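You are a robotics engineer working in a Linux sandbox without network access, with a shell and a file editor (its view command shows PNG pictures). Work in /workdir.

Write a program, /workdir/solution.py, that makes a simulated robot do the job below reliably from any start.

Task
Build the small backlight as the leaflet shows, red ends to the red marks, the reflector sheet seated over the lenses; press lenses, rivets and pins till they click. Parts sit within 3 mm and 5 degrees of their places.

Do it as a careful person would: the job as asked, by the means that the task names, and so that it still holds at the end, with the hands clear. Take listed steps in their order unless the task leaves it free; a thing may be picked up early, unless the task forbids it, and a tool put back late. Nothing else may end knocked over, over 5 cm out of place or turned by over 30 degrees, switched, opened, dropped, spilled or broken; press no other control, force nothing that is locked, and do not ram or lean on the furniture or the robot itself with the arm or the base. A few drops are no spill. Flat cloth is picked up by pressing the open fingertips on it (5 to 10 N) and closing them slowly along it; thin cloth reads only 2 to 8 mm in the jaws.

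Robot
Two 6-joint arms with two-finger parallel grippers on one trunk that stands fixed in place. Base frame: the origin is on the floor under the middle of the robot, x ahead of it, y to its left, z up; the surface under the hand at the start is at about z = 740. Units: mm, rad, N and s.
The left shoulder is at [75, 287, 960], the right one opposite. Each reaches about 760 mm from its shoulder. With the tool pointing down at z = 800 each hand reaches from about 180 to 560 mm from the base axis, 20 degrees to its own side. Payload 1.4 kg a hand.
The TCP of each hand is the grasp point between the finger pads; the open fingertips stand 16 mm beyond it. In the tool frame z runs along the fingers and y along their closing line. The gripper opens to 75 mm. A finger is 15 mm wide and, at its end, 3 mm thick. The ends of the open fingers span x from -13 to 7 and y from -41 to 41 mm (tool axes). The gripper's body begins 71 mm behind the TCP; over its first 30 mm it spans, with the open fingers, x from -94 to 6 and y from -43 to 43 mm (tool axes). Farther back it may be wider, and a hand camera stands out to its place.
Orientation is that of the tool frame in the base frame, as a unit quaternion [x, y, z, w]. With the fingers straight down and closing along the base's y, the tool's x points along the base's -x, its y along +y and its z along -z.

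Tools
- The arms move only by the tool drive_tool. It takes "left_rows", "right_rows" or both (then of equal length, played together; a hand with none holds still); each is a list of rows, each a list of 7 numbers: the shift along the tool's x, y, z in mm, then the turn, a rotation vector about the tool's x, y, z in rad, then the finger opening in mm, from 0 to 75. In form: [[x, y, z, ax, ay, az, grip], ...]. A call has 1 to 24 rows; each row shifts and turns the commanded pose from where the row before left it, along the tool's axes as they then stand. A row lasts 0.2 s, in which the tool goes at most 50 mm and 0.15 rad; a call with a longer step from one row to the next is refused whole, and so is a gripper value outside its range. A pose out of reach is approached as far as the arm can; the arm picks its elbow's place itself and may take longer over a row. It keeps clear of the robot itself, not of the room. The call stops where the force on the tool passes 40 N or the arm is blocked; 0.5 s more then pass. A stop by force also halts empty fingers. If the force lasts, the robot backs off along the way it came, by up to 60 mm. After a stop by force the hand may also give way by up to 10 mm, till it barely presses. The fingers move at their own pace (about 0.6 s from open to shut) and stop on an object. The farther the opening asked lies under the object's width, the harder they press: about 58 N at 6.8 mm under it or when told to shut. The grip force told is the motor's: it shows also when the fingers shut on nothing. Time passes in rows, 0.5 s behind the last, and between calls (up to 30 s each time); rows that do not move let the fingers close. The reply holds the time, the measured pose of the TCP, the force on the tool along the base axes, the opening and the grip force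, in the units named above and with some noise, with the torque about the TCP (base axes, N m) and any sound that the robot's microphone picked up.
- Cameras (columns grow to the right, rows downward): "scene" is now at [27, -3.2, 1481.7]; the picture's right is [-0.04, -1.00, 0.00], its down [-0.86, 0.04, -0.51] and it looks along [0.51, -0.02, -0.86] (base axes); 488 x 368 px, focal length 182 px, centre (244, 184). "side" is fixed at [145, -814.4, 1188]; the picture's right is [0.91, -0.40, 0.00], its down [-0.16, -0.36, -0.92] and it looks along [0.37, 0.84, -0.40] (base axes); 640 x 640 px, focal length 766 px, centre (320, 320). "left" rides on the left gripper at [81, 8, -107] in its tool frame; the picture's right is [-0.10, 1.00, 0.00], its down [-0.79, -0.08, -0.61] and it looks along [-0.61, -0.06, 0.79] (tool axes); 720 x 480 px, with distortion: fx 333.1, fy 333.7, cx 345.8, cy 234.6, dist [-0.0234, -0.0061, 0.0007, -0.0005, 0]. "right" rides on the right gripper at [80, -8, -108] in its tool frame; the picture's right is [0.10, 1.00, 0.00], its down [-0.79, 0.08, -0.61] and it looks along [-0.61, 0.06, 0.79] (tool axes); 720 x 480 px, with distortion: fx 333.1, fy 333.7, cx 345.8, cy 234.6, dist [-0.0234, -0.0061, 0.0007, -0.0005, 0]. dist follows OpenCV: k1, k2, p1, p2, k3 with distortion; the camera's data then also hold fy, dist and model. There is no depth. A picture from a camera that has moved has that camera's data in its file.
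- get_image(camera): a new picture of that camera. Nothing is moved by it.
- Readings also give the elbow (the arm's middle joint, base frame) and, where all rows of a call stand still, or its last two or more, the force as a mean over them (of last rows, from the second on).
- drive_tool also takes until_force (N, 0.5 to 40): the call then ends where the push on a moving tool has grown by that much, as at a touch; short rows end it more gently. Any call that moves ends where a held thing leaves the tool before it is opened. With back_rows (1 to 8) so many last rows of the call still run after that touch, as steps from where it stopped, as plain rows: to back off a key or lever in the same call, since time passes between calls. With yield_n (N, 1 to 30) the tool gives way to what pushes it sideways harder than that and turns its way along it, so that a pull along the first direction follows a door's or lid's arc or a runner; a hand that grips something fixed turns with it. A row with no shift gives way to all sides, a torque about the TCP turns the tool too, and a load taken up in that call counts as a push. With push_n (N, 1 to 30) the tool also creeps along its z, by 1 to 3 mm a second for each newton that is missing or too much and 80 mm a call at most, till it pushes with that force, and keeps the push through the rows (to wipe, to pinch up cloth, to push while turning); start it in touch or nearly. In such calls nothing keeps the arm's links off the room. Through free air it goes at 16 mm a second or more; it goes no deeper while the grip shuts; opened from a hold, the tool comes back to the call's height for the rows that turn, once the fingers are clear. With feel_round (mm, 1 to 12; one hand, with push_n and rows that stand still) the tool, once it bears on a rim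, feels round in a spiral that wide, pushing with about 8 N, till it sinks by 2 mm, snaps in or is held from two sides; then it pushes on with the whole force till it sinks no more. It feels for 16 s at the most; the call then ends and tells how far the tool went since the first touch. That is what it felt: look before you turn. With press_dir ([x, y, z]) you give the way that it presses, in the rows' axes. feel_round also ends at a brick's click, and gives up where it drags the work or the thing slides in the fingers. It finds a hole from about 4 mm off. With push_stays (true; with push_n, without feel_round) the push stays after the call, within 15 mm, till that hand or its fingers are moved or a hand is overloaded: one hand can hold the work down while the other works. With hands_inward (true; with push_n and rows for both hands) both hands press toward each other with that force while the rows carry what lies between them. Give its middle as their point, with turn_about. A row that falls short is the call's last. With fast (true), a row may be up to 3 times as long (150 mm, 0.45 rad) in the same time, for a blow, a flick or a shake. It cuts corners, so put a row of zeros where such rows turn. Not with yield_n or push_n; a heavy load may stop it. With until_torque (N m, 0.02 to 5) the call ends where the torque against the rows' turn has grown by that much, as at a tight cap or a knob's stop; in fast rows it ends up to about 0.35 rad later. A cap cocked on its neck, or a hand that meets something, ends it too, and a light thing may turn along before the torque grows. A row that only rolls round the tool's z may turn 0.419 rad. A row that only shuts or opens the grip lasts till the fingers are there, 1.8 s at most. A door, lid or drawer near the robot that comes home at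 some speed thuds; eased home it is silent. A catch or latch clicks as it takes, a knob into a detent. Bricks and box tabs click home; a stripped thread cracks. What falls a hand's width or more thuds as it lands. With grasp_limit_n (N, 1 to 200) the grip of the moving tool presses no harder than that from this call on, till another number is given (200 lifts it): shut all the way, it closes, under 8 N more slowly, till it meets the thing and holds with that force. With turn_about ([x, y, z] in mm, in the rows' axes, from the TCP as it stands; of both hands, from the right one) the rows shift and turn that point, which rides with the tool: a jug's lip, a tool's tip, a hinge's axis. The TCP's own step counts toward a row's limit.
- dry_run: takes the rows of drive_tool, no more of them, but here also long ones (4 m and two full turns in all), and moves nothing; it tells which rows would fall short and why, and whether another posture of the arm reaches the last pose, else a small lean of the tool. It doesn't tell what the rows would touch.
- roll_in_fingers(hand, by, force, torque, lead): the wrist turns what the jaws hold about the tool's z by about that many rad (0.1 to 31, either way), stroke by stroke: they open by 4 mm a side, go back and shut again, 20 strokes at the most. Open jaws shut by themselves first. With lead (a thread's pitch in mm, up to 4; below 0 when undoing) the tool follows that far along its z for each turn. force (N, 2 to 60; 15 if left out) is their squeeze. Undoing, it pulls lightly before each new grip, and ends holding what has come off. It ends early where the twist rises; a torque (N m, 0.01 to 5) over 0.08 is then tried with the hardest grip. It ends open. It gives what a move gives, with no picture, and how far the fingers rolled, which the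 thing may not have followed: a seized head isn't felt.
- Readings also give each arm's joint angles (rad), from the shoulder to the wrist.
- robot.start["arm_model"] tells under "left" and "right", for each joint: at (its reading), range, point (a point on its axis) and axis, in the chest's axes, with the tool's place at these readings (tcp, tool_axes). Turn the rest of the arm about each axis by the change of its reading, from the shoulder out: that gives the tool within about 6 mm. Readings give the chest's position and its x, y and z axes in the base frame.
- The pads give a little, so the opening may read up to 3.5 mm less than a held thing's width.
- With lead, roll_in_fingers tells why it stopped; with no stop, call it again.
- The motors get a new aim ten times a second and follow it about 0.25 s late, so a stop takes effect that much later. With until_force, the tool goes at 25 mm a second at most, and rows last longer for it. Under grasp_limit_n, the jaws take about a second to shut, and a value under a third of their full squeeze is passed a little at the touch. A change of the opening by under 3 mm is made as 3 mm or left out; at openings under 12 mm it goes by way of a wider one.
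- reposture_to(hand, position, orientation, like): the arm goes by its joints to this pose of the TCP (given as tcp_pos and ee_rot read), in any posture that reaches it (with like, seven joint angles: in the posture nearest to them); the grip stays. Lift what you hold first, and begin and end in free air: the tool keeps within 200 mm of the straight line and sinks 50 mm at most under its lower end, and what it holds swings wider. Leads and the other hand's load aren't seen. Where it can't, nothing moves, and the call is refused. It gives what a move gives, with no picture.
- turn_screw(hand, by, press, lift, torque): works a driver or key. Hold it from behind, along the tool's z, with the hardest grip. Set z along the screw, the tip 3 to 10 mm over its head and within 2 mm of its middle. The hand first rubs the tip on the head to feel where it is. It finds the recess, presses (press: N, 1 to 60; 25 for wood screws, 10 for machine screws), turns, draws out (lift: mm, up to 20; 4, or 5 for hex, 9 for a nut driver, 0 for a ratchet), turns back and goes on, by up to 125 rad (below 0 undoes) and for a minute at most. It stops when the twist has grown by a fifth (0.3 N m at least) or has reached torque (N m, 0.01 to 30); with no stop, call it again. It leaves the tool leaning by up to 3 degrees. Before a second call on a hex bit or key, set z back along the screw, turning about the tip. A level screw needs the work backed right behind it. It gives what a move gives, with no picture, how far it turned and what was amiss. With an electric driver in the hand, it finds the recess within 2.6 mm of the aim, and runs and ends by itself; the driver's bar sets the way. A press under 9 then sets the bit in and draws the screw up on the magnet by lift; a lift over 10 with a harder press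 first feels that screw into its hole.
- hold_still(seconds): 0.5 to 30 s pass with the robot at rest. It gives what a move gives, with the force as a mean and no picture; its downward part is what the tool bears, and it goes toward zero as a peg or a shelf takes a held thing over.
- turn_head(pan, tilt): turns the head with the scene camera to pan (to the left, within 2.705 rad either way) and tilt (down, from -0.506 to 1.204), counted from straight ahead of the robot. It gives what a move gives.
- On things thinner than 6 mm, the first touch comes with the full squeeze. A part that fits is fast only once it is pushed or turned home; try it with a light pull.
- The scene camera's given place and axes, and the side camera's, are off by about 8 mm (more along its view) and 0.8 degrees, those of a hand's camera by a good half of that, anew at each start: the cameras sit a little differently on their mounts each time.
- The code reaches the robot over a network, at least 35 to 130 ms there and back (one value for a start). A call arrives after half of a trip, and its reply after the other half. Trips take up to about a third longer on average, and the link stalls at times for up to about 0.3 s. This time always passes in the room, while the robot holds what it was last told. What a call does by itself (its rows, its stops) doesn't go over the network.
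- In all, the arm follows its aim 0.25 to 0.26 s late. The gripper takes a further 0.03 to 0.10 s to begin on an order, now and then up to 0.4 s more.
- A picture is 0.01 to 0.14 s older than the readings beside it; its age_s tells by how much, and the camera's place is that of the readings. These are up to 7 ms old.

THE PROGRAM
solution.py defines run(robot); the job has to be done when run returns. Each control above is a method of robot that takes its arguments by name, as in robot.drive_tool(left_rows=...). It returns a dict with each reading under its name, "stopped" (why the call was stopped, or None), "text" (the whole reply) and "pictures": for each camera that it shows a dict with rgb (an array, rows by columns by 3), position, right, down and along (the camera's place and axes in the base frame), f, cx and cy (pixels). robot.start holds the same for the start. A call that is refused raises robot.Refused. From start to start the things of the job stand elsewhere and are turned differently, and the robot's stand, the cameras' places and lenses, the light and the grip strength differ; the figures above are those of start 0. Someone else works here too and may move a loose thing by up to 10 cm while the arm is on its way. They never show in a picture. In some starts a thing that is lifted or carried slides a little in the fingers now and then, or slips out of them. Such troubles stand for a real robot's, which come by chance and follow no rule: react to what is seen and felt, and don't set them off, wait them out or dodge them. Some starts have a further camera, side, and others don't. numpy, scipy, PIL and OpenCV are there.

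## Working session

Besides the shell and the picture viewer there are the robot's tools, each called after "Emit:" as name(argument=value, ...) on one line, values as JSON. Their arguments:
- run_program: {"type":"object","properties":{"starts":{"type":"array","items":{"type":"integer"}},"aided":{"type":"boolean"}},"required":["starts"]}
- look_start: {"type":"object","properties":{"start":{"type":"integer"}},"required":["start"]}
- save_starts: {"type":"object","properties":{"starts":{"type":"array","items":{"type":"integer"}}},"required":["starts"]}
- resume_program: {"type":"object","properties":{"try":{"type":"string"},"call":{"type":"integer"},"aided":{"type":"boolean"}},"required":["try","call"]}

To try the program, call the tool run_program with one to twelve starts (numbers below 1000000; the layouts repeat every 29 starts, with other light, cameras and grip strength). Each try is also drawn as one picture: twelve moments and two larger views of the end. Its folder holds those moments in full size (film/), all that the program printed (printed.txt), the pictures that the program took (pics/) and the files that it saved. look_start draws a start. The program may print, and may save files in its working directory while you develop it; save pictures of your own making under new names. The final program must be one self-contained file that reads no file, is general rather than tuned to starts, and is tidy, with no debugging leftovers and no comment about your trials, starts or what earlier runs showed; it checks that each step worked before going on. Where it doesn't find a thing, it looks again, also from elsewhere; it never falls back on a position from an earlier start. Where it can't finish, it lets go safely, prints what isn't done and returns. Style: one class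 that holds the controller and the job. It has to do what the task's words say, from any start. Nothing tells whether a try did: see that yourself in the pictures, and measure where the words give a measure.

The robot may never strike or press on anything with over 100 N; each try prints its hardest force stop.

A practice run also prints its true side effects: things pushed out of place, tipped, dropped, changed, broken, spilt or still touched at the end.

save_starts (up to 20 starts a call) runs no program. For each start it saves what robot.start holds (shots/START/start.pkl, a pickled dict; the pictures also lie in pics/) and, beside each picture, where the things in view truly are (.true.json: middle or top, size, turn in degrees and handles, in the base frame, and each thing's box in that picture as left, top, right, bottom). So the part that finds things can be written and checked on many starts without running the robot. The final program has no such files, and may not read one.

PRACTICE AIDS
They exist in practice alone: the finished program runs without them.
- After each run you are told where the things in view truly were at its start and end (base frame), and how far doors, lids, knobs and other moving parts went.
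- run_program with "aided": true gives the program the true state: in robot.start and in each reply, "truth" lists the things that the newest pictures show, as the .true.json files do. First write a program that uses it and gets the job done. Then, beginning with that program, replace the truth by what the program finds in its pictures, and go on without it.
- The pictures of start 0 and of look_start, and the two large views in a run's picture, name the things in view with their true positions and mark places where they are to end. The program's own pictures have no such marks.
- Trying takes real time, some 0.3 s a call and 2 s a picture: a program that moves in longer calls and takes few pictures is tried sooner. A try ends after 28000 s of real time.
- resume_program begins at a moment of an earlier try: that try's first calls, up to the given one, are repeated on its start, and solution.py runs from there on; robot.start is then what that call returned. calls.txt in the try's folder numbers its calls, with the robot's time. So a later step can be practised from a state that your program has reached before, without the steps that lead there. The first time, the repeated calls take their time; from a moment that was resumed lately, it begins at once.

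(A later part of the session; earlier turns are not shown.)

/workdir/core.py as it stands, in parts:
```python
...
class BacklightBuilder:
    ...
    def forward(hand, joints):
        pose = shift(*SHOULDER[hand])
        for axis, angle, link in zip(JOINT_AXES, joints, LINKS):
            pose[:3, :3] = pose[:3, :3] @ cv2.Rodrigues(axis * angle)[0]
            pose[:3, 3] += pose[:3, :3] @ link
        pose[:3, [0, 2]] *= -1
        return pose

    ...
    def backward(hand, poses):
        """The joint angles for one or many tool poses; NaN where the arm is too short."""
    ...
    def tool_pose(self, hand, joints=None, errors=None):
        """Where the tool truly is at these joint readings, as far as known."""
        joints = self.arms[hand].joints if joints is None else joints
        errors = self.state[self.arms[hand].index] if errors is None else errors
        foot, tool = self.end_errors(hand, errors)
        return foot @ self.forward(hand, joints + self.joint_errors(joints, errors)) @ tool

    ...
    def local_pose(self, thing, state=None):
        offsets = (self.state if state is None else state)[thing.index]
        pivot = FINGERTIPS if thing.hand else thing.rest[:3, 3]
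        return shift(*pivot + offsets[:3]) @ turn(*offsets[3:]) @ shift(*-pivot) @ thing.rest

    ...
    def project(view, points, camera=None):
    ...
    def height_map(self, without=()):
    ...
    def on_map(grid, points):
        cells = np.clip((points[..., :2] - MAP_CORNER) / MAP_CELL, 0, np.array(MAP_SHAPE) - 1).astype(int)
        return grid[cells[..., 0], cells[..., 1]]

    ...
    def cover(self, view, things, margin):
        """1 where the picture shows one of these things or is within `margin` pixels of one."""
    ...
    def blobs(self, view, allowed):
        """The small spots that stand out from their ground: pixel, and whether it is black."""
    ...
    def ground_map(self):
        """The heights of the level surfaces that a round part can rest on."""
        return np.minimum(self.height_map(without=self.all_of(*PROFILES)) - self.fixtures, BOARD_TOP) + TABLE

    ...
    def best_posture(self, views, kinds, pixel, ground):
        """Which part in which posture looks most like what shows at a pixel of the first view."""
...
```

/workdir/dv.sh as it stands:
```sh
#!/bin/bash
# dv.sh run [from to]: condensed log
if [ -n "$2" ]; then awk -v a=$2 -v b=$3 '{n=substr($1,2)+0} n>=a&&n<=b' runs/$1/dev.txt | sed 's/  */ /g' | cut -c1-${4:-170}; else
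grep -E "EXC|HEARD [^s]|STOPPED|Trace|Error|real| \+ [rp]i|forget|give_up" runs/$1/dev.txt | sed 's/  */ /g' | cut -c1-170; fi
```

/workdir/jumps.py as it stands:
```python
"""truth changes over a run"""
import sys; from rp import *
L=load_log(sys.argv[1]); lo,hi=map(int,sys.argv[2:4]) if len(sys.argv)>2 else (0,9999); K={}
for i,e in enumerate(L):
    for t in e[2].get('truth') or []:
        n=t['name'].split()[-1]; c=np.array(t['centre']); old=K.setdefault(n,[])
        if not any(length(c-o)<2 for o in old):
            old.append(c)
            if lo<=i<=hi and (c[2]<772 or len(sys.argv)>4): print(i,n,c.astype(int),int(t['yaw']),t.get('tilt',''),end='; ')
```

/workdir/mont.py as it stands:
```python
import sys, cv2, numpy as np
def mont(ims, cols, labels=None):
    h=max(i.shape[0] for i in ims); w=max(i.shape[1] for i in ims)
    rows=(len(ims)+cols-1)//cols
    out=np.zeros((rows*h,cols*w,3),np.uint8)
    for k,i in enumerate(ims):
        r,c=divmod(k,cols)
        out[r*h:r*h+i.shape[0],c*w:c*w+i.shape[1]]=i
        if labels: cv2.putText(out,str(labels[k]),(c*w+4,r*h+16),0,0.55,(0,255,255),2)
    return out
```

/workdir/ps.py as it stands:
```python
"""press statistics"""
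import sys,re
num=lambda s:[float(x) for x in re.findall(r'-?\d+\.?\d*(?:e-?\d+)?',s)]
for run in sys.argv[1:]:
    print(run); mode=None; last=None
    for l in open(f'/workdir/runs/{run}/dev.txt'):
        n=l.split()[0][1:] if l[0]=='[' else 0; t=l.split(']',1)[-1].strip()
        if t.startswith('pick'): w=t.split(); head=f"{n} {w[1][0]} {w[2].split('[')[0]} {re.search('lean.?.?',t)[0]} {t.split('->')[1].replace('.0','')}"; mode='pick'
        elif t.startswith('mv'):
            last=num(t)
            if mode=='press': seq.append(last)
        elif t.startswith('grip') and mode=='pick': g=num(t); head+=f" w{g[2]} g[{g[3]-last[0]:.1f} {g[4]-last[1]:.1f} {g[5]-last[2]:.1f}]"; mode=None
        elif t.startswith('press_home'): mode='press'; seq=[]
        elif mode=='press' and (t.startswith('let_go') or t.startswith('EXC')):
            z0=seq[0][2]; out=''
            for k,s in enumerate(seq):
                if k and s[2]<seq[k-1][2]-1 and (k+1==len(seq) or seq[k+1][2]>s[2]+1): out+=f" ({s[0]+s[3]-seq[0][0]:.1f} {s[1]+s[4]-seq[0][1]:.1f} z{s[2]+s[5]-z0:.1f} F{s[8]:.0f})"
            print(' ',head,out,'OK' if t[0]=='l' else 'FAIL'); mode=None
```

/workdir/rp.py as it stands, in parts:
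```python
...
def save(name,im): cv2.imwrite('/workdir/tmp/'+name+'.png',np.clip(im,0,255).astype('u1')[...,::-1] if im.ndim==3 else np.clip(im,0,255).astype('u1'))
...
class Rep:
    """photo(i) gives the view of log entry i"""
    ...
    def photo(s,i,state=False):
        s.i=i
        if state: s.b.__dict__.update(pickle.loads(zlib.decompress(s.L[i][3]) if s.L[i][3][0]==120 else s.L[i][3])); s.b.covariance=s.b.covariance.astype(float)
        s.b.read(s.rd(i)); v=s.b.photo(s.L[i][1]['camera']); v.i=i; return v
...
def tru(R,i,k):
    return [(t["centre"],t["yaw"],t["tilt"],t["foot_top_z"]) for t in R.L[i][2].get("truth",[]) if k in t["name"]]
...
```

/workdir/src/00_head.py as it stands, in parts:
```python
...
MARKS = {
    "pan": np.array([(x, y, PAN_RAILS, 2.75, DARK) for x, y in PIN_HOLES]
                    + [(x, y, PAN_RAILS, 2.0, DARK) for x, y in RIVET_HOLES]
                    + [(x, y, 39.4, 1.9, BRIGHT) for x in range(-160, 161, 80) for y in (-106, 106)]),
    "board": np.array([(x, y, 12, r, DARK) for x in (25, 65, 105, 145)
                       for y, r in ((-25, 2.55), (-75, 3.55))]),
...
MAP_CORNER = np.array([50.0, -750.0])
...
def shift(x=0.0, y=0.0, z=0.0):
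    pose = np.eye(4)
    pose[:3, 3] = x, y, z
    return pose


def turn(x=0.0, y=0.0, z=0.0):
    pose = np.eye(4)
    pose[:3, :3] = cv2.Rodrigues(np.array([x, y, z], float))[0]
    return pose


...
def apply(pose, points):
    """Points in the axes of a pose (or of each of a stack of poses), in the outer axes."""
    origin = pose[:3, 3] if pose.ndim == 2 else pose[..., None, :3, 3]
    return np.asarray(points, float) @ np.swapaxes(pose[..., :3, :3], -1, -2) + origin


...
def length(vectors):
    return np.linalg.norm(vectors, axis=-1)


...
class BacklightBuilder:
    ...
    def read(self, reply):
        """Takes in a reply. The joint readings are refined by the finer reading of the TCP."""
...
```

Emit:
run_program(starts=[7,16], aided=true)

```text
start 7: the program ran to its end; ended at 2951 s after 1522 calls; force stops 0; side effects: none; picture: runs/014_start7/film.png
truly, at the start (base frame, mm): small backlight pan middle [523.0, 289.0, 759.0], turned -89.0 degrees; short backlight strip middle [505.0, 27.0, 765.0], turned 0.0 degrees; short backlight strip middle [505.0, -23.0, 765.0], turned 0.0 degrees; small reflector sheet middle [506.0, 698.0, 753.0], turned -67.0 degrees; clip-on lens middle [360.0, -80.0, 765.0], turned -90.0 degrees; clip-on lens middle [402.0, -80.0, 765.0], turned -90.0 degrees; clip-on lens middle [444.0, -80.0, 765.0], turned -90.0 degrees; clip-on lens middle [486.0, -80.0, 765.0], turned -90.0 degrees; clip-on lens middle [360.0, -130.0, 765.0], turned -90.0 degrees; clip-on lens middle [402.0, -130.0, 765.0], turned -90.0 degrees; clip-on lens middle [444.0, -130.0, 765.0], turned -90.0 degrees; clip-on lens middle [486.0, -130.0, 765.0], turned -90.0 degrees; push rivet middle [456.0, -219.0, 749.0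], turned -152.0 degrees; push rivet middle [762.0, -115.0, 749.0], turned 11.0 degrees; push rivet middle [661.0, 274.0, 749.0], turned -129.0 degrees; push rivet middle [532.0, 73.0, 749.0], turned 114.0 degrees
truly, at the end (base frame, mm): small backlight pan middle [523.0, 289.0, 759.0], turned -89.0 degrees; short backlight strip middle [556.0, 288.0, 751.0], turned -89.0 degrees; short backlight strip middle [489.0, 287.0, 751.0], turned -89.0 degrees; small reflector sheet middle [522.0, 288.0, 764.0], turned -89.0 degrees; clip-on lens middle [557.0, 185.0, 755.0], turned -50.0 degrees; clip-on lens middle [555.0, 391.0, 755.0], turned -29.0 degrees; clip-on lens middle [556.0, 323.0, 755.0], turned -40.0 degrees; clip-on lens middle [488.0, 390.0, 755.0], turned -49.0 degrees; clip-on lens middle [557.0, 253.0, 755.0], turned -19.0 degrees; clip-on lens middle [490.0, 184.0, 755.0], turned -59.0 degrees; clip-on lens middle [489.0, 252.0, 755.0], turned -48.0 degrees; clip-on lens middle [489.0, 322.0, 755.0], turned -40.0 degrees; push rivet middle [762.0, -115.0, 749.0], turned 11.0 degrees; push rivet middle [464.0, 217.0, 753.0], turned -131.0 degrees; support pin middle [362.0, -199.0, 757.0], turned 160.0 degrees; support pin middle [386.0, 233.0, 757.0], turned 21.0 degrees
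Setback: a rivet is not to be found
Setback: a rivet is not to be found
Setback: a rivet is not to be found
Setback: a rivet is not to be found
Setback: a rivet is not to be found
Setback: a rivet is not to be found
Setback: a rivet is not to be found
Setback: a rivet is not to be found
Setback: a rivet is not to be found
Stopped because a rivet is not to be found. Not fitted: 1 x rivet, 4 x pin

start 16: the program ran to its end; ended at 1238 s after 771 calls; force stops 0; side effects: none; picture: runs/014_start16/film.png
truly, at the start (base frame, mm): small backlight pan middle [473.0, 83.0, 759.0], turned -89.0 degrees; short backlight strip middle [436.0, -177.0, 765.0], turned 0.0 degrees; short backlight strip middle [436.0, -227.0, 765.0], turned 0.0 degrees; small reflector sheet middle [553.0, 408.0, 753.0], turned 7.0 degrees; clip-on lens middle [291.0, -284.0, 765.0], turned -90.0 degrees; clip-on lens middle [333.0, -284.0, 765.0], turned -90.0 degrees; clip-on lens middle [375.0, -284.0, 765.0], turned -90.0 degrees; clip-on lens middle [417.0, -284.0, 765.0], turned -90.0 degrees; clip-on lens middle [291.0, -334.0, 765.0], turned -90.0 degrees; clip-on lens middle [333.0, -334.0, 765.0], turned -90.0 degrees; clip-on lens middle [375.0, -334.0, 765.0], turned -90.0 degrees; clip-on lens middle [417.0, -334.0, 765.0], turned -90.0 degrees; push rivet middle [762.0, -349.0, 749.0], turned 98.0 degrees; push rivet middle [632.0, -416.0, 749.0], turned -136.0 degrees; push rivet middle [607.0, -289.0, 752.0], turned -116.0 degrees; push rivet middle [395.0, -134.0, 749.0], turned 104.0 degrees
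truly, at the end (base frame, mm): small backlight pan middle [473.0, 83.0, 759.0], turned -89.0 degrees; short backlight strip middle [507.0, 83.0, 751.0], turned -89.0 degrees; short backlight strip middle [440.0, 81.0, 751.0], turned -88.0 degrees; small reflector sheet middle [473.0, 77.0, 792.0], turned -89.0 degrees; clip-on lens middle [506.0, 118.0, 755.0], turned -19.0 degrees; clip-on lens middle [505.0, 186.0, 755.0], turned -17.0 degrees; clip-on lens middle [441.0, 46.0, 755.0], turned -49.0 degrees; clip-on lens middle [508.0, 48.0, 755.0], turned -48.0 degrees; clip-on lens middle [437.0, 184.0, 755.0], turned -120.0 degrees; clip-on lens middle [439.0, 116.0, 755.0], turned -89.0 degrees; clip-on lens middle [443.0, -22.0, 755.0], turned -37.0 degrees; clip-on lens middle [509.0, -20.0, 755.0], turned -59.0 degrees; push rivet middle [764.0, -430.0, 749.0], turned -62.0 degrees; push rivet middle [633.0, -429.0, 747.0], turned -170.0 degrees; push rivet middle [644.0, -290.0, 750.0], turned -67.0 degrees; push rivet middle [395.0, -134.0, 749.0], turned 104.0 degrees
Setback: the sheet is not in its seat
Setback: the board is not to be found
Setback: the board is not to be found
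Setback: the board is not to be found
Setback: the board is not to be found
Setback: the board is not to be found
Stopped because the board is not to be found. Not fitted: 1 x sheet, 4 x rivet, 4 x pin
```

```bash
cd /workdir; python3 ps.py 014_start7 014_start16; ./dv.sh 014_start7; ./dv.sh 014_start16; python3 jumps.py 014_start16 400 9999
```

```text
014_start7
  121 l strip#12 lean20  (0, 34, 8) w17.0 g[0.5 -0.4 0.8]  (-0.4 -1.0 z-9.6 F1) OK
  143 l strip#13 lean25  (0, -34, 8) w17.0 g[-0.2 0.2 0.5]  (0.0 0.0 z-9.3 F1) OK
  179 l lens#14 lean20  (103, 34, 11) w17.4 g[-0.3 -0.5 0.2]  (-0.8 0.0 z-7.9 F18) OK
  213 l lens#16 lean20  (-103, 34, 11) w17.4 g[-0.5 0.0 -0.3]  (-0.7 0.6 z-8.2 F23) (-1.0 -0.1 z-3.0 F1) OK
  252 l lens#15 lean20  (35, 34, 11) w17.4 g[0.5 -0.1 -0.4]  (-0.6 0.4 z-9.0 F25) OK
  287 l lens#18 lean20  (-35, 34, 11) w17.4 g[0.7 0.5 0.4]  (-0.5 -0.4 z-8.4 F24) OK
  329 l lens#17 lean16  (103, -34, 11) w17.4 g[-0.3 0.6 0.2]  (-0.9 0.9 z-7.7 F22) OK
  364 l lens#20 lean16  (-103, -34, 11) w17.8 g[0.0 -0.4 0.0]  (-1.3 -0.7 z-8.0 F21) OK
  401 l lens#19 lean12  (35, -34, 11) w17.8 g[0.5 -0.3 -0.5]  (-1.5 1.0 z-7.7 F22) OK
  436 l lens#21 lean12  (-35, -34, 11) w17.8 g[-0.2 0.9 -0.6]  (-0.6 0.2 z-8.2 F17) OK
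  547 l rivet#26 lean24  (70, 59, 3.5) w12.6 g[0.3 -0.1 -0.1]  (0.2 0.7 z-14.6 F12) OK
  640 l rivet#22 lean44  (-70, 59, 3.5) w12.2 g[0.4 0.1 -1.7]  (0.5 2.3 z-16.2 F24) (0.1 1.8 z-16.0 F22) (0.3 1.8 z-16.2 F23) (0.3 1.7 z-16.6 F23) (-197.8 -66.6 z-16.7 F2) OK
  695 l rivet#22 lean20  (-70, 59, 3.5) w12.6 g[-0.3 0.0 0.1]  (0.5 0.5 z-16.1 F16) OK
  1037 l rivet#28 lean40  (70, -59, 3.5) w12.2 g[0.6 0.1 0.0]  (0.4 1.0 z-14.7 F23) OK
014_start16
  129 l strip#12 lean40  (0, 34, 8) w17.1 g[-0.1 -0.6 1.6]  (0.3 -0.1 z-8.8 F0) OK
  169 l strip#13 lean20  (0, -34, 8) w16.9 g[-0.4 0.7 2.8]  (0.5 0.0 z-9.2 F2) OK
  208 r lens#21 lean24  (103, 34, 11) w17.8 g[1.2 0.1 0.5]  (-0.2 -0.7 z-10.1 F25) OK
  247 l lens#20 lean24  (35, 34, 11) w17.3 g[0.6 -0.4 0.5]  (-0.2 0.1 z-4.4 F24) (-1.0 0.7 z-4.7 F21) (-0.4 0.6 z-4.7 F22) (-1.0 0.9 z-4.9 F22) (-33.5 -1.1 z-2.1 F2) OK
  300 l lens#20 lean24  (35, 34, 11) w17.3 g[-0.3 -0.1 -0.6]  (-0.3 -0.2 z-7.6 F25) OK
  344 l lens#14 lean16  (-35, 34, 11) w17.8 g[-0.1 -0.2 0.0]  (-0.4 0.2 z-7.3 F13) OK
  379 r lens#19 lean20  (103, -34, 11) w17.4 g[0.5 0.0 0.1]  (-0.4 -1.0 z-8.0 F23) OK
  418 l lens#16 lean16  (-103, 34, 11) w17.5 g[-0.2 0.1 0.5]  (-0.9 0.0 z-7.7 F17) OK
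  453 r lens#18 lean24  (35, -34, 11) w17.8 g[-0.8 -0.3 -0.3]  (-0.4 -0.3 z-8.6 F25) OK
  495 l lens#17 lean16  (-35, -34, 11) w17.6 g[-0.2 0.0 0.1]  (-0.4 1.0 z-8.0 F23) OK
  535 l lens#15 lean12  (-103, -34, 11) w17.4 g[0.1 -0.4 0.5]  (-0.1 1.5 z-5.9 F11) OK
[32 64s] + rivet#22[ 456.1 -217.9 740. ]y0t0
[36 72s] + pin#23[ 362.4 -197.6 740. ]y0t0
[36 72s] + pin#24[ 381.8 -169.3 747. ]y-90t90
[40 78s] + pin#25[ 583. -213.1 740. ]y0t0
[45 92s] + rivet#26[532. 75.3 740. ]y0t0
[53 114s] + pin#27[386.6 235.2 740. ]y0t0
[789 1233s] EXC RuntimeError('a rivet is not to be found')
[871 1424s] EXC RuntimeError('a rivet is not to be found')
[955 1632s] EXC RuntimeError('a rivet is not to be found')
[1025 1796s] + rivet#28[662.9 272.8 740. ]y0t0
[1137 2039s] EXC RuntimeError('a rivet is not to be found')
[1215 2220s] EXC RuntimeError('a rivet is not to be found')
[1289 2394s] EXC RuntimeError('a rivet is not to be found')
[1363 2567s] EXC RuntimeError('a rivet is not to be found')
[1443 2758s] EXC RuntimeError('a rivet is not to be found')
[1521 2948s] EXC RuntimeError('a rivet is not to be found')
[1521 2948s] give_up
[1522 2951s] real 4137 cpu 629
[32 62s] + rivet#22[ 606.9 -288.1 743. ]y0t0
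[36 69s] + pin#23[ 333.1 -422.1 740. ]y0t0
[40 76s] + rivet#24[ 395.5 -133.5 740. ]y0t0
[47 92s] + pin#25[638.9 89. 740. ]y0t0
[54 110s] + rivet#26[ 632.3 -416.1 740. ]y0t0
[58 116s] + pin#27[ 637.6 -201.3 740. ]y0t0
[102 200s] + pin#28[632.9 -3.3 740. ]y0t0
[577 857s] EXC RuntimeError('the sheet is not in its seat')
[630 963s] EXC RuntimeError('the board is not to be found')
[665 1031s] EXC RuntimeError('the board is not to be found')
[700 1097s] EXC RuntimeError('the board is not to be found')
[735 1166s] EXC RuntimeError('the board is not to be found')
[770 1233s] EXC RuntimeError('the board is not to be found')
[770 1233s] give_up
[771 1238s] real 1705 cpu 154
414 lens [471 185 763] -16 1; 415 lens [472 185 759] -16 1; 416 lens [474 183 759] -17 1; 417 lens [474 183 755] -17 0; 428 lens [506 186 762] -17 0; 430 lens [505 186 760] -17 0; 431 lens [505 186 757] -17 0; 434 lens [505 186 755] -17 0; 463 lens [442  46 765] -49 0; 465 lens [442  46 761] -49 0; 466 lens [441  45 758] -49 0; 467 lens [441  46 756] -48 0; 491 lens [473  47 760] -89 0; 509 lens [439 116 766] -88 0; 511 lens [439 116 761] -89 0; 512 lens [438 116 758] -89 0; 515 lens [439 116 756] -89 0; 531 lens [473 115 763] -130 1; 532 lens [474 116 758] -130 1; 534 lens [475 117 755] -130 0; 547 lens [438 184 766] -120 0; 549 lens [437 184 760] -120 0; 550 lens [437 184 757] -120 0; 553 lens [437 184 755] -120 0; 562 sheet [553 411 761] 7 2; 564 rivet [ 764 -430  749] -62 180; 564 rivet [ 634 -427  747] -168 90; 564 rivet [ 642 -289  749] -61 180; 566 rivet [ 645 -293  750] -61 152; 568 rivet [ 647 -292  750] -66 146; 569 rivet [ 633 -429  747] -170 90; 573 rivet [ 644 -290  750] -67 134; 
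```

View /workdir/runs/014_start16/film.png

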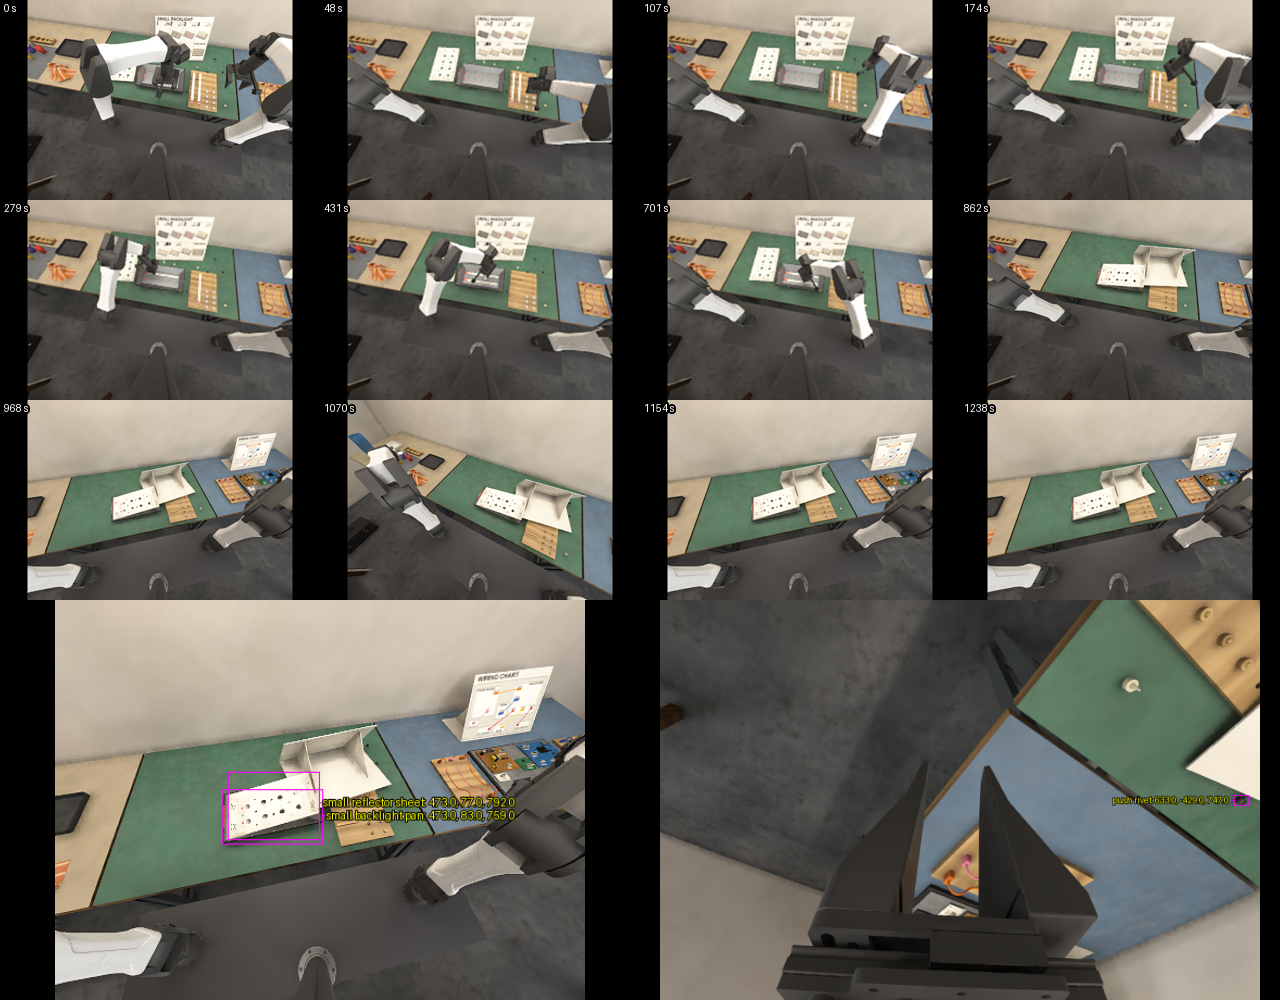

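```bash
cd /workdir && ./dv.sh 014_start16 551 580 200; python3 sh.py 014_start16 565 567 577 579 2>&1 | tail -3; grep -n get_image runs/014_start16/calls.txt | awk -F: '$1>553 && $1<582' | cut -c1-80
```

```text
[551 821s] mv [439.7 183.1 755.7] miss [0.1 0.1 0.2] F [ 0.31 -0.01 1.53] w 17.4
[551 822s] HEARD snap
[552 822s] mv [439.7 183.1 749.2] miss [-0.1 1.5 4.6] F [ 0.2 0.1 11.2] w 17.4
[552 822s] let_go left [-103. 0. 3.] strip#13[440.7 80.6 748. ]y-89t0
[553 823s] grip (27,) 27.4 [440. 184.3 755. ]
[554 824s] mv [440. 184.3 790. ] miss [-0.4 0.4 -1. ] F [-0.83 0.19 -1.05] w 27.4
[554 824s] count_seated
[556 826s] look left ('pan', True) pan#9:13/0.16/d1.2
[556 826s] fit_one sheet
[556 826s] pick left sheet#10[554.4 408.7 740. ]y7t0 cost8.2 lean52 -> (0.0, 0.0, 11.0)
[558 831s] look left ('sheet', True) sheet#10:12/0.08/d0.2
[559 833s] mv [378.3 381.8 770.4] miss [ 0.6 1.5 -0.1] F [ 0.26 -0.24 2.01] w 14.4
[560 833s] look left ('sheet', True) sheet#10:8/0.08/d0.6
[561 834s] mv [392.5 388.8 758.1] miss [-0.5 -0.5 -0.3] F [ 0.02 -0.05 2.05] w 14.4
[562 836s] grip (0, 25) 0.0 [392. 388.2 757.8]
[563 837s] mv [392. 388.2 797.8] miss [-2.2 -1.6 -0.9] F [ 0.73 0.97 -2.13] w 0.0
[563 837s] deliver left sheet#10[551.7 406.9 777.7]y7t0 cost0.0 lean52 -> (0.0, 0.0, 11.0)
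[565 842s] look left 
[565 842s] load w 0.0 [ 0.4 -1.12 -1.02 2.47 -0.7 -0.65] sheet#10:5/0.08/d8.9
[566 844s] mv [470.9 245.1 782.8] miss [-0.1 -3.3 6.6] F [-0.98 0.87 2.59] w 0.0
[567 844s] look left 
[567 844s] load w 0.0 [-0.07 -2.36 -1.14 2.83 -0.56 -0.52] sheet#10:5/0.43/d2.1
[568 846s] mv [470.5 245.7 779.8] miss [-0.2 -4.1 5.1] F [-1.71 0.8 3.11] w 0.0
[569 847s] mv [470.5 245.7 779.8] miss [-0.2 -4.5 4.3] F [0.41 1.66 1.83] w 0.2
[570 848s] mv [470.5 245.7 779.8] miss [ 0.1 -3.5 4.5] F [-2.52 -1.01 2.98] w 0.2
[571 849s] mv [470.5 245.7 776.3] miss [ 0.3 -3. 5.1] F [-1.98 -0.56 3.65] w 0.3
[572 850s] mv [470.5 245.7 774.3] miss [ 0.8 -3.5 4. ] F [-3.5 0.2 4.1] w 0.6
[572 850s] let_go left [ 0. 0. 11.] pan#9[474.4 81.7 740. ]y-89t0
[573 851s] grip (6,) 6.5 [471.7 245.1 775. ]
[574 853s] mv [463.6 266.4 794.5] miss [ 0.5 5.7 -9.1] F [-0.05 -0.2 -1.33] w 7.0
[575 854s] mv [464. 272.1 820.4] miss [-0.6 -0. -1.1] F [ 1.21 0.58 -1.28] w 7.0
[575 854s] check_seat sheet#10[474.4 81.7 751. ]y-89t0
[575 854s] inspect sheet#10[474.4 81.7 751. ]y-89t0
[577 857s] look left ('sheet', True) pan#9:4/0.20/d1.5 sheet#10:3/0.47/d10.4
[577 857s] EXC RuntimeError('the sheet is not in its seat')
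[577 857s] withdraw
[577 857s] take_stock
[579 862s] inspect pan#9[474.5 81.8 740. ]y-89t0
556:556 826.2 s get_image
558:558 831.0 s get_image
560:560 833.0 s get_image
565:565 842.5 s get_image
567:567 844.3 s get_image
577:577 857.1 s get_image
579:579 861.8 s get_image
581:581 867.0 s get_image
```

View /workdir/tmp/m.png

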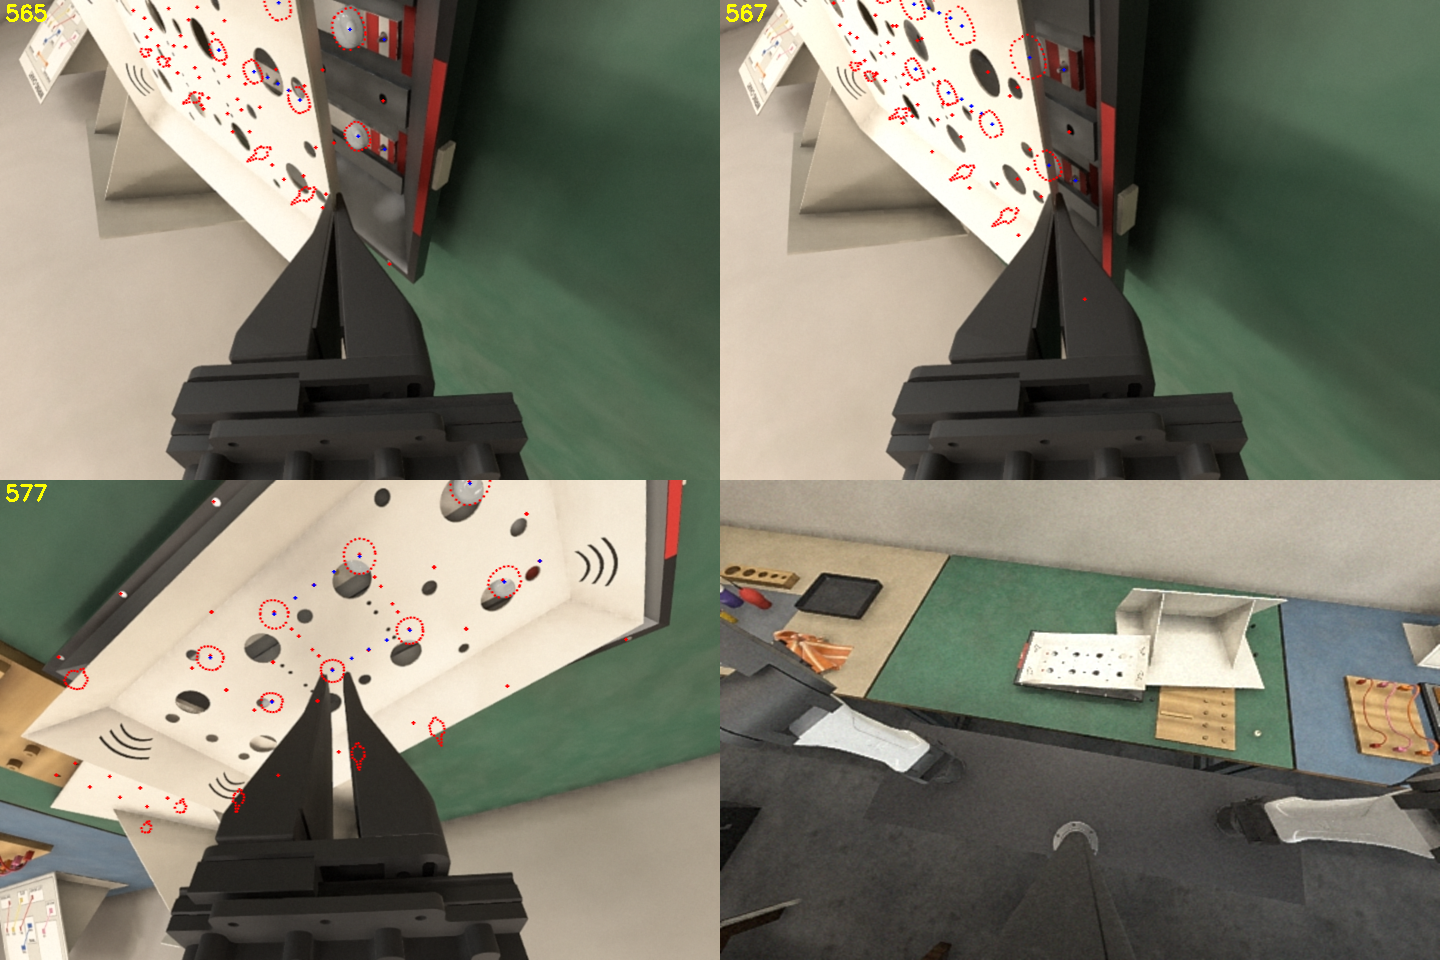

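```bash
cd /workdir && python3 - <<'E'
import sys; sys.path.insert(0,'/workdir')
from rp import *
R=Rep('014_start16'); b=R.b; v=R.photo(565,True); t=b.arms['left'].held
H=b.height_map(); im=np.dstack([np.clip((H-740)*2+30*b.table,0,255)]*3).astype('u1').copy()
b.read(R.L[563][2]); c=b.forward('left',b.arms['left'].joints)
for k,r in enumerate(R.L[564][1]['left_rows']):
    c=c@shift(*r[:3])@turn(*r[3:6]); P=b.tool_pose('left',b.backward('left',c))@b.local_pose(t)
    pts=apply(P,[[174,99,27],[174,-99,27],[-174,-99,27],[-174,99,27]])
    if k%2==0: cv2.polylines(im,[((pts[:,:2]-MAP_CORNER)/2)[:,::-1].astype(int)],True,(255,12*k,0)); print(k,pts.round().tolist())
save('m2',im[::-1,::-1])
print([(t['name'],t['centre'],t['yaw'],t.get('size')) for t in R.start['truth'] if 'lens' not in t['name'] and 'riv' not in t['name']])
for i in range(562,578): print(i,tru(R,i,'sheet'),R.L[i][2].get('heard'))
E
```

```text
0 [[716.0, 526.0, 827.0], [740.0, 329.0, 826.0], [394.0, 288.0, 816.0], [371.0, 485.0, 817.0]]
2 [[773.0, 428.0, 824.0], [750.0, 231.0, 811.0], [404.0, 272.0, 818.0], [428.0, 468.0, 831.0]]
4 [[806.0, 355.0, 912.0], [752.0, 167.0, 878.0], [419.0, 267.0, 862.0], [473.0, 454.0, 896.0]]
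6 [[817.0, 279.0, 1014.0], [738.0, 108.0, 953.0], [429.0, 264.0, 916.0], [508.0, 435.0, 977.0]]
8 [[806.0, 181.0, 1021.0], [691.0, 38.0, 946.0], [423.0, 259.0, 933.0], [537.0, 402.0, 1008.0]]
10 [[769.0, 91.0, 1043.0], [629.0, -16.0, 954.0], [414.0, 257.0, 959.0], [554.0, 365.0, 1049.0]]
12 [[750.0, 53.0, 982.0], [591.0, -39.0, 907.0], [408.0, 257.0, 935.0], [567.0, 348.0, 1010.0]]
14 [[723.0, 25.0, 877.0], [547.0, -56.0, 836.0], [394.0, 253.0, 881.0], [570.0, 335.0, 922.0]]
16 [[673.0, -21.0, 822.0], [484.0, -77.0, 805.0], [382.0, 253.0, 850.0], [572.0, 309.0, 867.0]]
18 [[601.0, -74.0, 812.0], [404.0, -94.0, 813.0], [370.0, 252.0, 831.0], [567.0, 272.0, 830.0]]
20 [[573.0, -92.0, 830.0], [375.0, -96.0, 831.0], [369.0, 252.0, 831.0], [567.0, 256.0, 830.0]]
[('small backlight pan', [473.0, 83.0, 759.0], -89.0, [371.0, 218.0, 39.0]), ('short backlight strip', [436.0, -177.0, 765.0], 0.0, [270.0, 18.0, 6.0]), ('short backlight strip', [436.0, -227.0, 765.0], 0.0, [270.0, 18.0, 6.0]), ('small reflector sheet', [553.0, 408.0, 753.0], 7.0, [348.0, 198.0, 27.0])]
562 [([553.0, 411.0, 761.0], 7.0, 2, [740.0, 781.0])] None
563 [([551.0, 409.0, 798.0], 7.0, 2, [779.0, 818.0])] None
564 [([477.0, 85.0, 824.0], -88.0, 2, [803.0, 846.0])] None
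565 [([477.0, 85.0, 824.0], -88.0, 2, [803.0, 846.0])] None
566 [([474.0, 78.0, 798.0], -89.0, 4, [771.0, 825.0])] None
567 [([474.0, 78.0, 798.0], -89.0, 4, [771.0, 825.0])] None
568 [([473.0, 77.0, 797.0], -89.0, 5, [767.0, 827.0])] None
569 [([473.0, 77.0, 797.0], -89.0, 5, [766.0, 827.0])] None
570 [([473.0, 77.0, 797.0], -89.0, 5, [767.0, 827.0])] None
571 [([474.0, 77.0, 796.0], -89.0, 6, [764.0, 828.0])] None
572 [([474.0, 77.0, 795.0], -89.0, 6, [761.0, 829.0])] None
573 [([474.0, 77.0, 793.0], -89.0, 9, [753.0, 833.0])] None
574 [([473.0, 77.0, 792.0], -89.0, 9, [751.0, 833.0])] None
575 [([473.0, 77.0, 792.0], -89.0, 9, [751.0, 833.0])] None
576 [([473.0, 77.0, 792.0], -89.0, 9, [751.0, 833.0])] None
577 [([473.0, 77.0, 792.0], -89.0, 9, [751.0, 833.0])] None
```

View /workdir/tmp/m2.png

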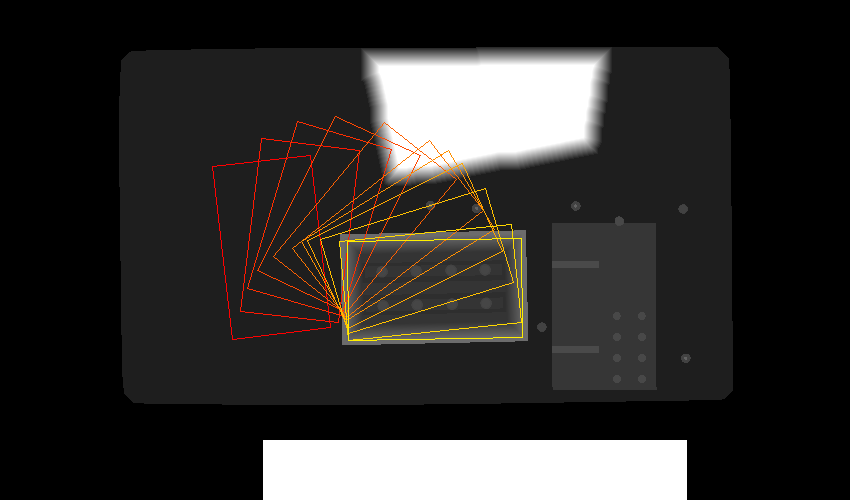

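```bash
cd /workdir && cat > miss.py <<'E'
"""miss.py run x y [lo hi]: all views in which a table point shows"""
import sys; from rp import *
R=Rep(sys.argv[1]); b=R.b; p=np.array([float(sys.argv[2]),float(sys.argv[3]),752]); lo,hi=map(int,sys.argv[4:6]); ims=[]
for i in R.pics:
    if not lo<=i<=hi: continue
    v=R.photo(i,True); c=b.project(v,p).astype(int); H=32
    if not(0<c[0]<720 and 0<c[1]<480) or not v.free[c[1],c[0]]: continue
    im=cv2.resize(np.pad(v.rgb,((H,H),(H,H),(0,0)))[c[1]:c[1]+2*H,c[0]:c[0]+2*H].astype('u1'),None,fx=3,fy=3,interpolation=cv2.INTER_CUBIC); cv2.putText(im,str(i),(2,14),0,.5,(255,255,0),2); ims.append(im)
    s=v.camera[:3,3]-p
    plain = tuple(MARKS) if b.setbacks else ("board",)
    allowed = 1 - b.cover(v, [t for t in b.things if t.kind not in plain], 1)
    B=[(px,k) for px,k in b.blobs(v,allowed) if length(px-c)<12]
    print(i,c,'d',length(s).round(),'el',(s[2]/length(s)).round(2),'allowed',allowed[c[1],c[0]],'table',b.on_map(b.table,p),[(k,b.best_posture([v],['rivet' if k else 'pin'],px,b.ground_map()).merit.round(2)) for px,k in B])
save(sys.argv[6],mont(ims[:16],8))
E
python3 miss.py 014_start7 762 -115 0 121 a; python3 miss.py 014_start7 661 274 0 121 b; python3 miss.py 014_start16 762 -349 0 129 c; python3 - <<'E'
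import cv2,numpy as np
ims=[cv2.imread(f'/workdir/tmp/{k}.png') for k in 'abc']; W=max(i.shape[1] for i in ims)
cv2.imwrite('/workdir/tmp/m.png',np.vstack([np.pad(i,((0,6),(0,W-i.shape[1]),(0,0))) for i in ims]))
E
./dv.sh 014_start7 26 121 120 | grep -v look
```

```text
5 [104 299] d 591.0 el 0.37 allowed 1.0 table True [(np.True_, np.float64(0.74))]
13 [ 95 269] d 608.0 el 0.19 allowed 1.0 table True [(np.True_, np.float64(0.76)), (np.False_, np.float64(0.64))]
15 [463 250] d 428.0 el 0.29 allowed 1.0 table True [(np.True_, np.float64(0.82)), (np.True_, np.float64(0.84))]
18 [272 234] d 395.0 el 0.44 allowed 1.0 table True []
22 [334 324] d 428.0 el 0.38 allowed 1.0 table True [(np.True_, np.float64(0.78)), (np.True_, np.float64(0.8))]
24 [182 228] d 438.0 el 0.26 allowed 1.0 table True [(np.True_, np.float64(0.78)), (np.True_, np.float64(0.79))]
28 [358 323] d 672.0 el 0.46 allowed 1.0 table True []
36 [111 386] d 507.0 el 0.39 allowed 1.0 table True [(np.True_, np.float64(0.71))]
38 [489 257] d 344.0 el 0.45 allowed 1.0 table True [(np.True_, np.float64(0.91)), (np.True_, np.float64(0.88))]
45 [176 307] d 432.0 el 0.38 allowed 1.0 table True [(np.True_, np.float64(0.88)), (np.True_, np.float64(0.86))]
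48 [ 87 222] d 606.0 el 0.49 allowed 1.0 table True [(np.True_, np.float64(0.84)), (np.True_, np.float64(0.84))]
59 [187 329] d 776.0 el 0.4 allowed 1.0 table True [(np.True_, np.float64(0.89))]
61 [230 253] d 585.0 el 0.47 allowed 1.0 table True [(np.True_, np.float64(0.87))]
64 [348 140] d 203.0 el 0.31 allowed 1.0 table True [(np.True_, np.float64(0.89)), (np.True_, np.float64(0.95))]
66 [355 141] d 206.0 el 0.31 allowed 1.0 table True [(np.True_, np.float64(0.89)), (np.True_, np.float64(0.92))]
69 [170 283] d 550.0 el 0.23 allowed 1.0 table True [(np.True_, np.float64(0.75))]
84 [222 263] d 434.0 el 0.49 allowed 1.0 table True [(np.True_, np.float64(0.87)), (np.True_, np.float64(0.85))]
86 [346 137] d 212.0 el 0.33 allowed 1.0 table True [(np.True_, np.float64(0.93)), (np.True_, np.float64(0.95))]
88 [346 135] d 211.0 el 0.32 allowed 1.0 table True [(np.True_, np.float64(0.91)), (np.True_, np.float64(0.93))]
101 [ 68 266] d 511.0 el 0.41 allowed 1.0 table True [(np.True_, np.float64(0.82)), (np.True_, np.float64(0.84))]
103 [165 217] d 407.0 el 0.4 allowed 1.0 table True [(np.True_, np.float64(0.84)), (np.True_, np.float64(0.86))]
111 [166 283] d 553.0 el 0.23 allowed 1.0 table True [(np.True_, np.float64(0.76))]
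9 [222 271] d 270.0 el 0.61 allowed 0.0 table True []
11 [470 254] d 287.0 el 0.64 allowed 0.0 table True [(np.True_, np.float64(0.63))]
13 [352 222] d 349.0 el 0.33 allowed 0.0 table True []
18 [573 270] d 545.0 el 0.32 allowed 0.0 table True []
24 [467 268] d 546.0 el 0.21 allowed 0.0 table True []
26 [229 167] d 353.0 el 0.28 allowed 0.0 table True []
28 [561 326] d 797.0 el 0.39 allowed 0.0 table True []
40 [535 338] d 624.0 el 0.24 allowed 0.0 table True []
45 [559 249] d 359.0 el 0.46 allowed 0.0 table True []
48 [322 300] d 669.0 el 0.44 allowed 0.0 table True []
51 [596 305] d 385.0 el 0.51 allowed 0.0 table True []
56 [554 247] d 621.0 el 0.44 allowed 0.0 table True []
61 [470 141] d 399.0 el 0.68 allowed 0.0 table True [(np.True_, np.float64(0.69))]
69 [335 134] d 203.0 el 0.62 allowed 0.0 table True [(np.True_, np.float64(0.67))]
71 [350 131] d 202.0 el 0.63 allowed 0.0 table True []
73 [226 169] d 414.0 el 0.66 allowed 0.0 table True [(np.True_, np.float64(0.67))]
75 [ 67 215] d 563.0 el 0.55 allowed 0.0 table True []
88 [711 208] d 504.0 el 0.13 allowed 1.0 table True [(np.True_, np.float64(0.61)), (np.True_, np.float64(0.37))]
91 [498 305] d 504.0 el 0.45 allowed 0.0 table True []
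93 [604 209] d 444.0 el 0.44 allowed 0.0 table True []
96 [598 292] d 701.0 el 0.26 allowed 0.0 table True [(np.True_, np.float64(0.84))]
103 [604  97] d 298.0 el 0.54 allowed 0.0 table True []
105 [208 204] d 337.0 el 0.63 allowed 0.0 table True []
107 [ 15 208] d 436.0 el 0.52 allowed 0.0 table True []
109 [371 128] d 258.0 el 0.63 allowed 0.0 table True []
111 [330 134] d 207.0 el 0.63 allowed 0.0 table True [(np.True_, np.float64(0.68))]
113 [346 131] d 202.0 el 0.63 allowed 0.0 table True []
117 [122  14] d 216.0 el 0.75 allowed 1.0 table True [(np.True_, np.float64(0.81))]
24 [246 272] d 524.0 el 0.25 allowed 1.0 table True [(np.True_, np.float64(0.75))]
30 [355 260] d 351.0 el 0.47 allowed 1.0 table True [(np.True_, np.float64(0.9)), (np.True_, np.float64(0.92))]
32 [179 214] d 322.0 el 0.51 allowed 1.0 table True [(np.True_, np.float64(0.93)), (np.True_, np.float64(0.92))]
34 [689 353] d 516.0 el 0.38 allowed 1.0 table True [(np.True_, np.float64(0.88)), (np.True_, np.float64(0.9))]
50 [171 219] d 528.0 el 0.56 allowed 1.0 table True [(np.True_, np.float64(0.86))]
52 [513 198] d 293.0 el 0.45 allowed 1.0 table True [(np.True_, np.float64(0.91))]
54 [356 229] d 337.0 el 0.39 allowed 1.0 table True [(np.True_, np.float64(0.85)), (np.True_, np.float64(0.91))]
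56 [241 228] d 366.0 el 0.37 allowed 1.0 table True [(np.True_, np.float64(0.86)), (np.True_, np.float64(0.88))]
58 [ 32 111] d 281.0 el 0.47 allowed 1.0 table True [(np.True_, np.float64(0.93))]
60 [342 141] d 201.0 el 0.31 allowed 1.0 table True [(np.True_, np.float64(0.86)), (np.True_, np.float64(0.92))]
62 [351 141] d 201.0 el 0.31 allowed 1.0 table True [(np.True_, np.float64(0.9)), (np.True_, np.float64(0.89))]
68 [419 248] d 520.0 el 0.57 allowed 1.0 table True [(np.True_, np.float64(0.88))]
73 [206 296] d 758.0 el 0.36 allowed 1.0 table True [(np.True_, np.float64(0.88))]
86 [338 336] d 532.0 el 0.43 allowed 1.0 table True [(np.True_, np.float64(0.79)), (np.True_, np.float64(0.81))]
88 [336 131] d 203.0 el 0.33 allowed 1.0 table True [(np.True_, np.float64(0.86)), (np.True_, np.float64(0.94))]
90 [346 139] d 201.0 el 0.31 allowed 1.0 table True [(np.True_, np.float64(0.86)), (np.True_, np.float64(0.92))]
92 [ 60 229] d 449.0 el 0.5 allowed 1.0 table True [(np.True_, np.float64(0.92)), (np.True_, np.float64(0.92))]
104 [271 245] d 405.0 el 0.49 allowed 1.0 table True [(np.True_, np.float64(0.87)), (np.True_, np.float64(0.87))]
113 [ 17 322] d 677.0 el 0.33 allowed 1.0 table True [(np.True_, np.float64(0.79)), (np.True_, np.float64(0.77))]
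115 [ 23 235] d 543.0 el 0.3 allowed 1.0 table True [(np.True_, np.float64(0.82)), (np.True_, np.float64(0.84))]
[26 54s] search ['lens', 'rivet', 'pin']
[28 58s] examine [ 455. -217.7 753.5]
[32 64s] + rivet#22[ 456.1 -217.9 740. ]y0t0
[32 64s] examine [ 362.3 -197.3 753.5]
[36 72s] + pin#23[ 362.4 -197.6 740. ]y0t0
[36 72s] + pin#24[ 381.8 -169.3 747. ]y-90t90
[36 72s] examine [ 592.9 -212.3 747. ]
[40 78s] + pin#25[ 583. -213.1 740. ]y0t0
[40 78s] examine [537.1 80.1 748.3]
[45 92s] + rivet#26[532. 75.3 740. ]y0t0
[48 102s] examine [385.9 234.6 753.5]
[53 114s] + pin#27[386.6 235.2 740. ]y0t0
[61 132s] examine [ 768.4 -119.2 748.3]
[66 145s] examine [668.3 274.9 748.3]
[84 178s] examine [ 761.6 -115.6 753.5]
[109 228s] examine [668.2 277.7 748.3]
[121 246s] fit_one strip
[121 246s] pick left strip#12[505.7 28.3 762. ]y-0t0 cost2.1 lean20 -> (0.0, 34.0, 8.0)
```

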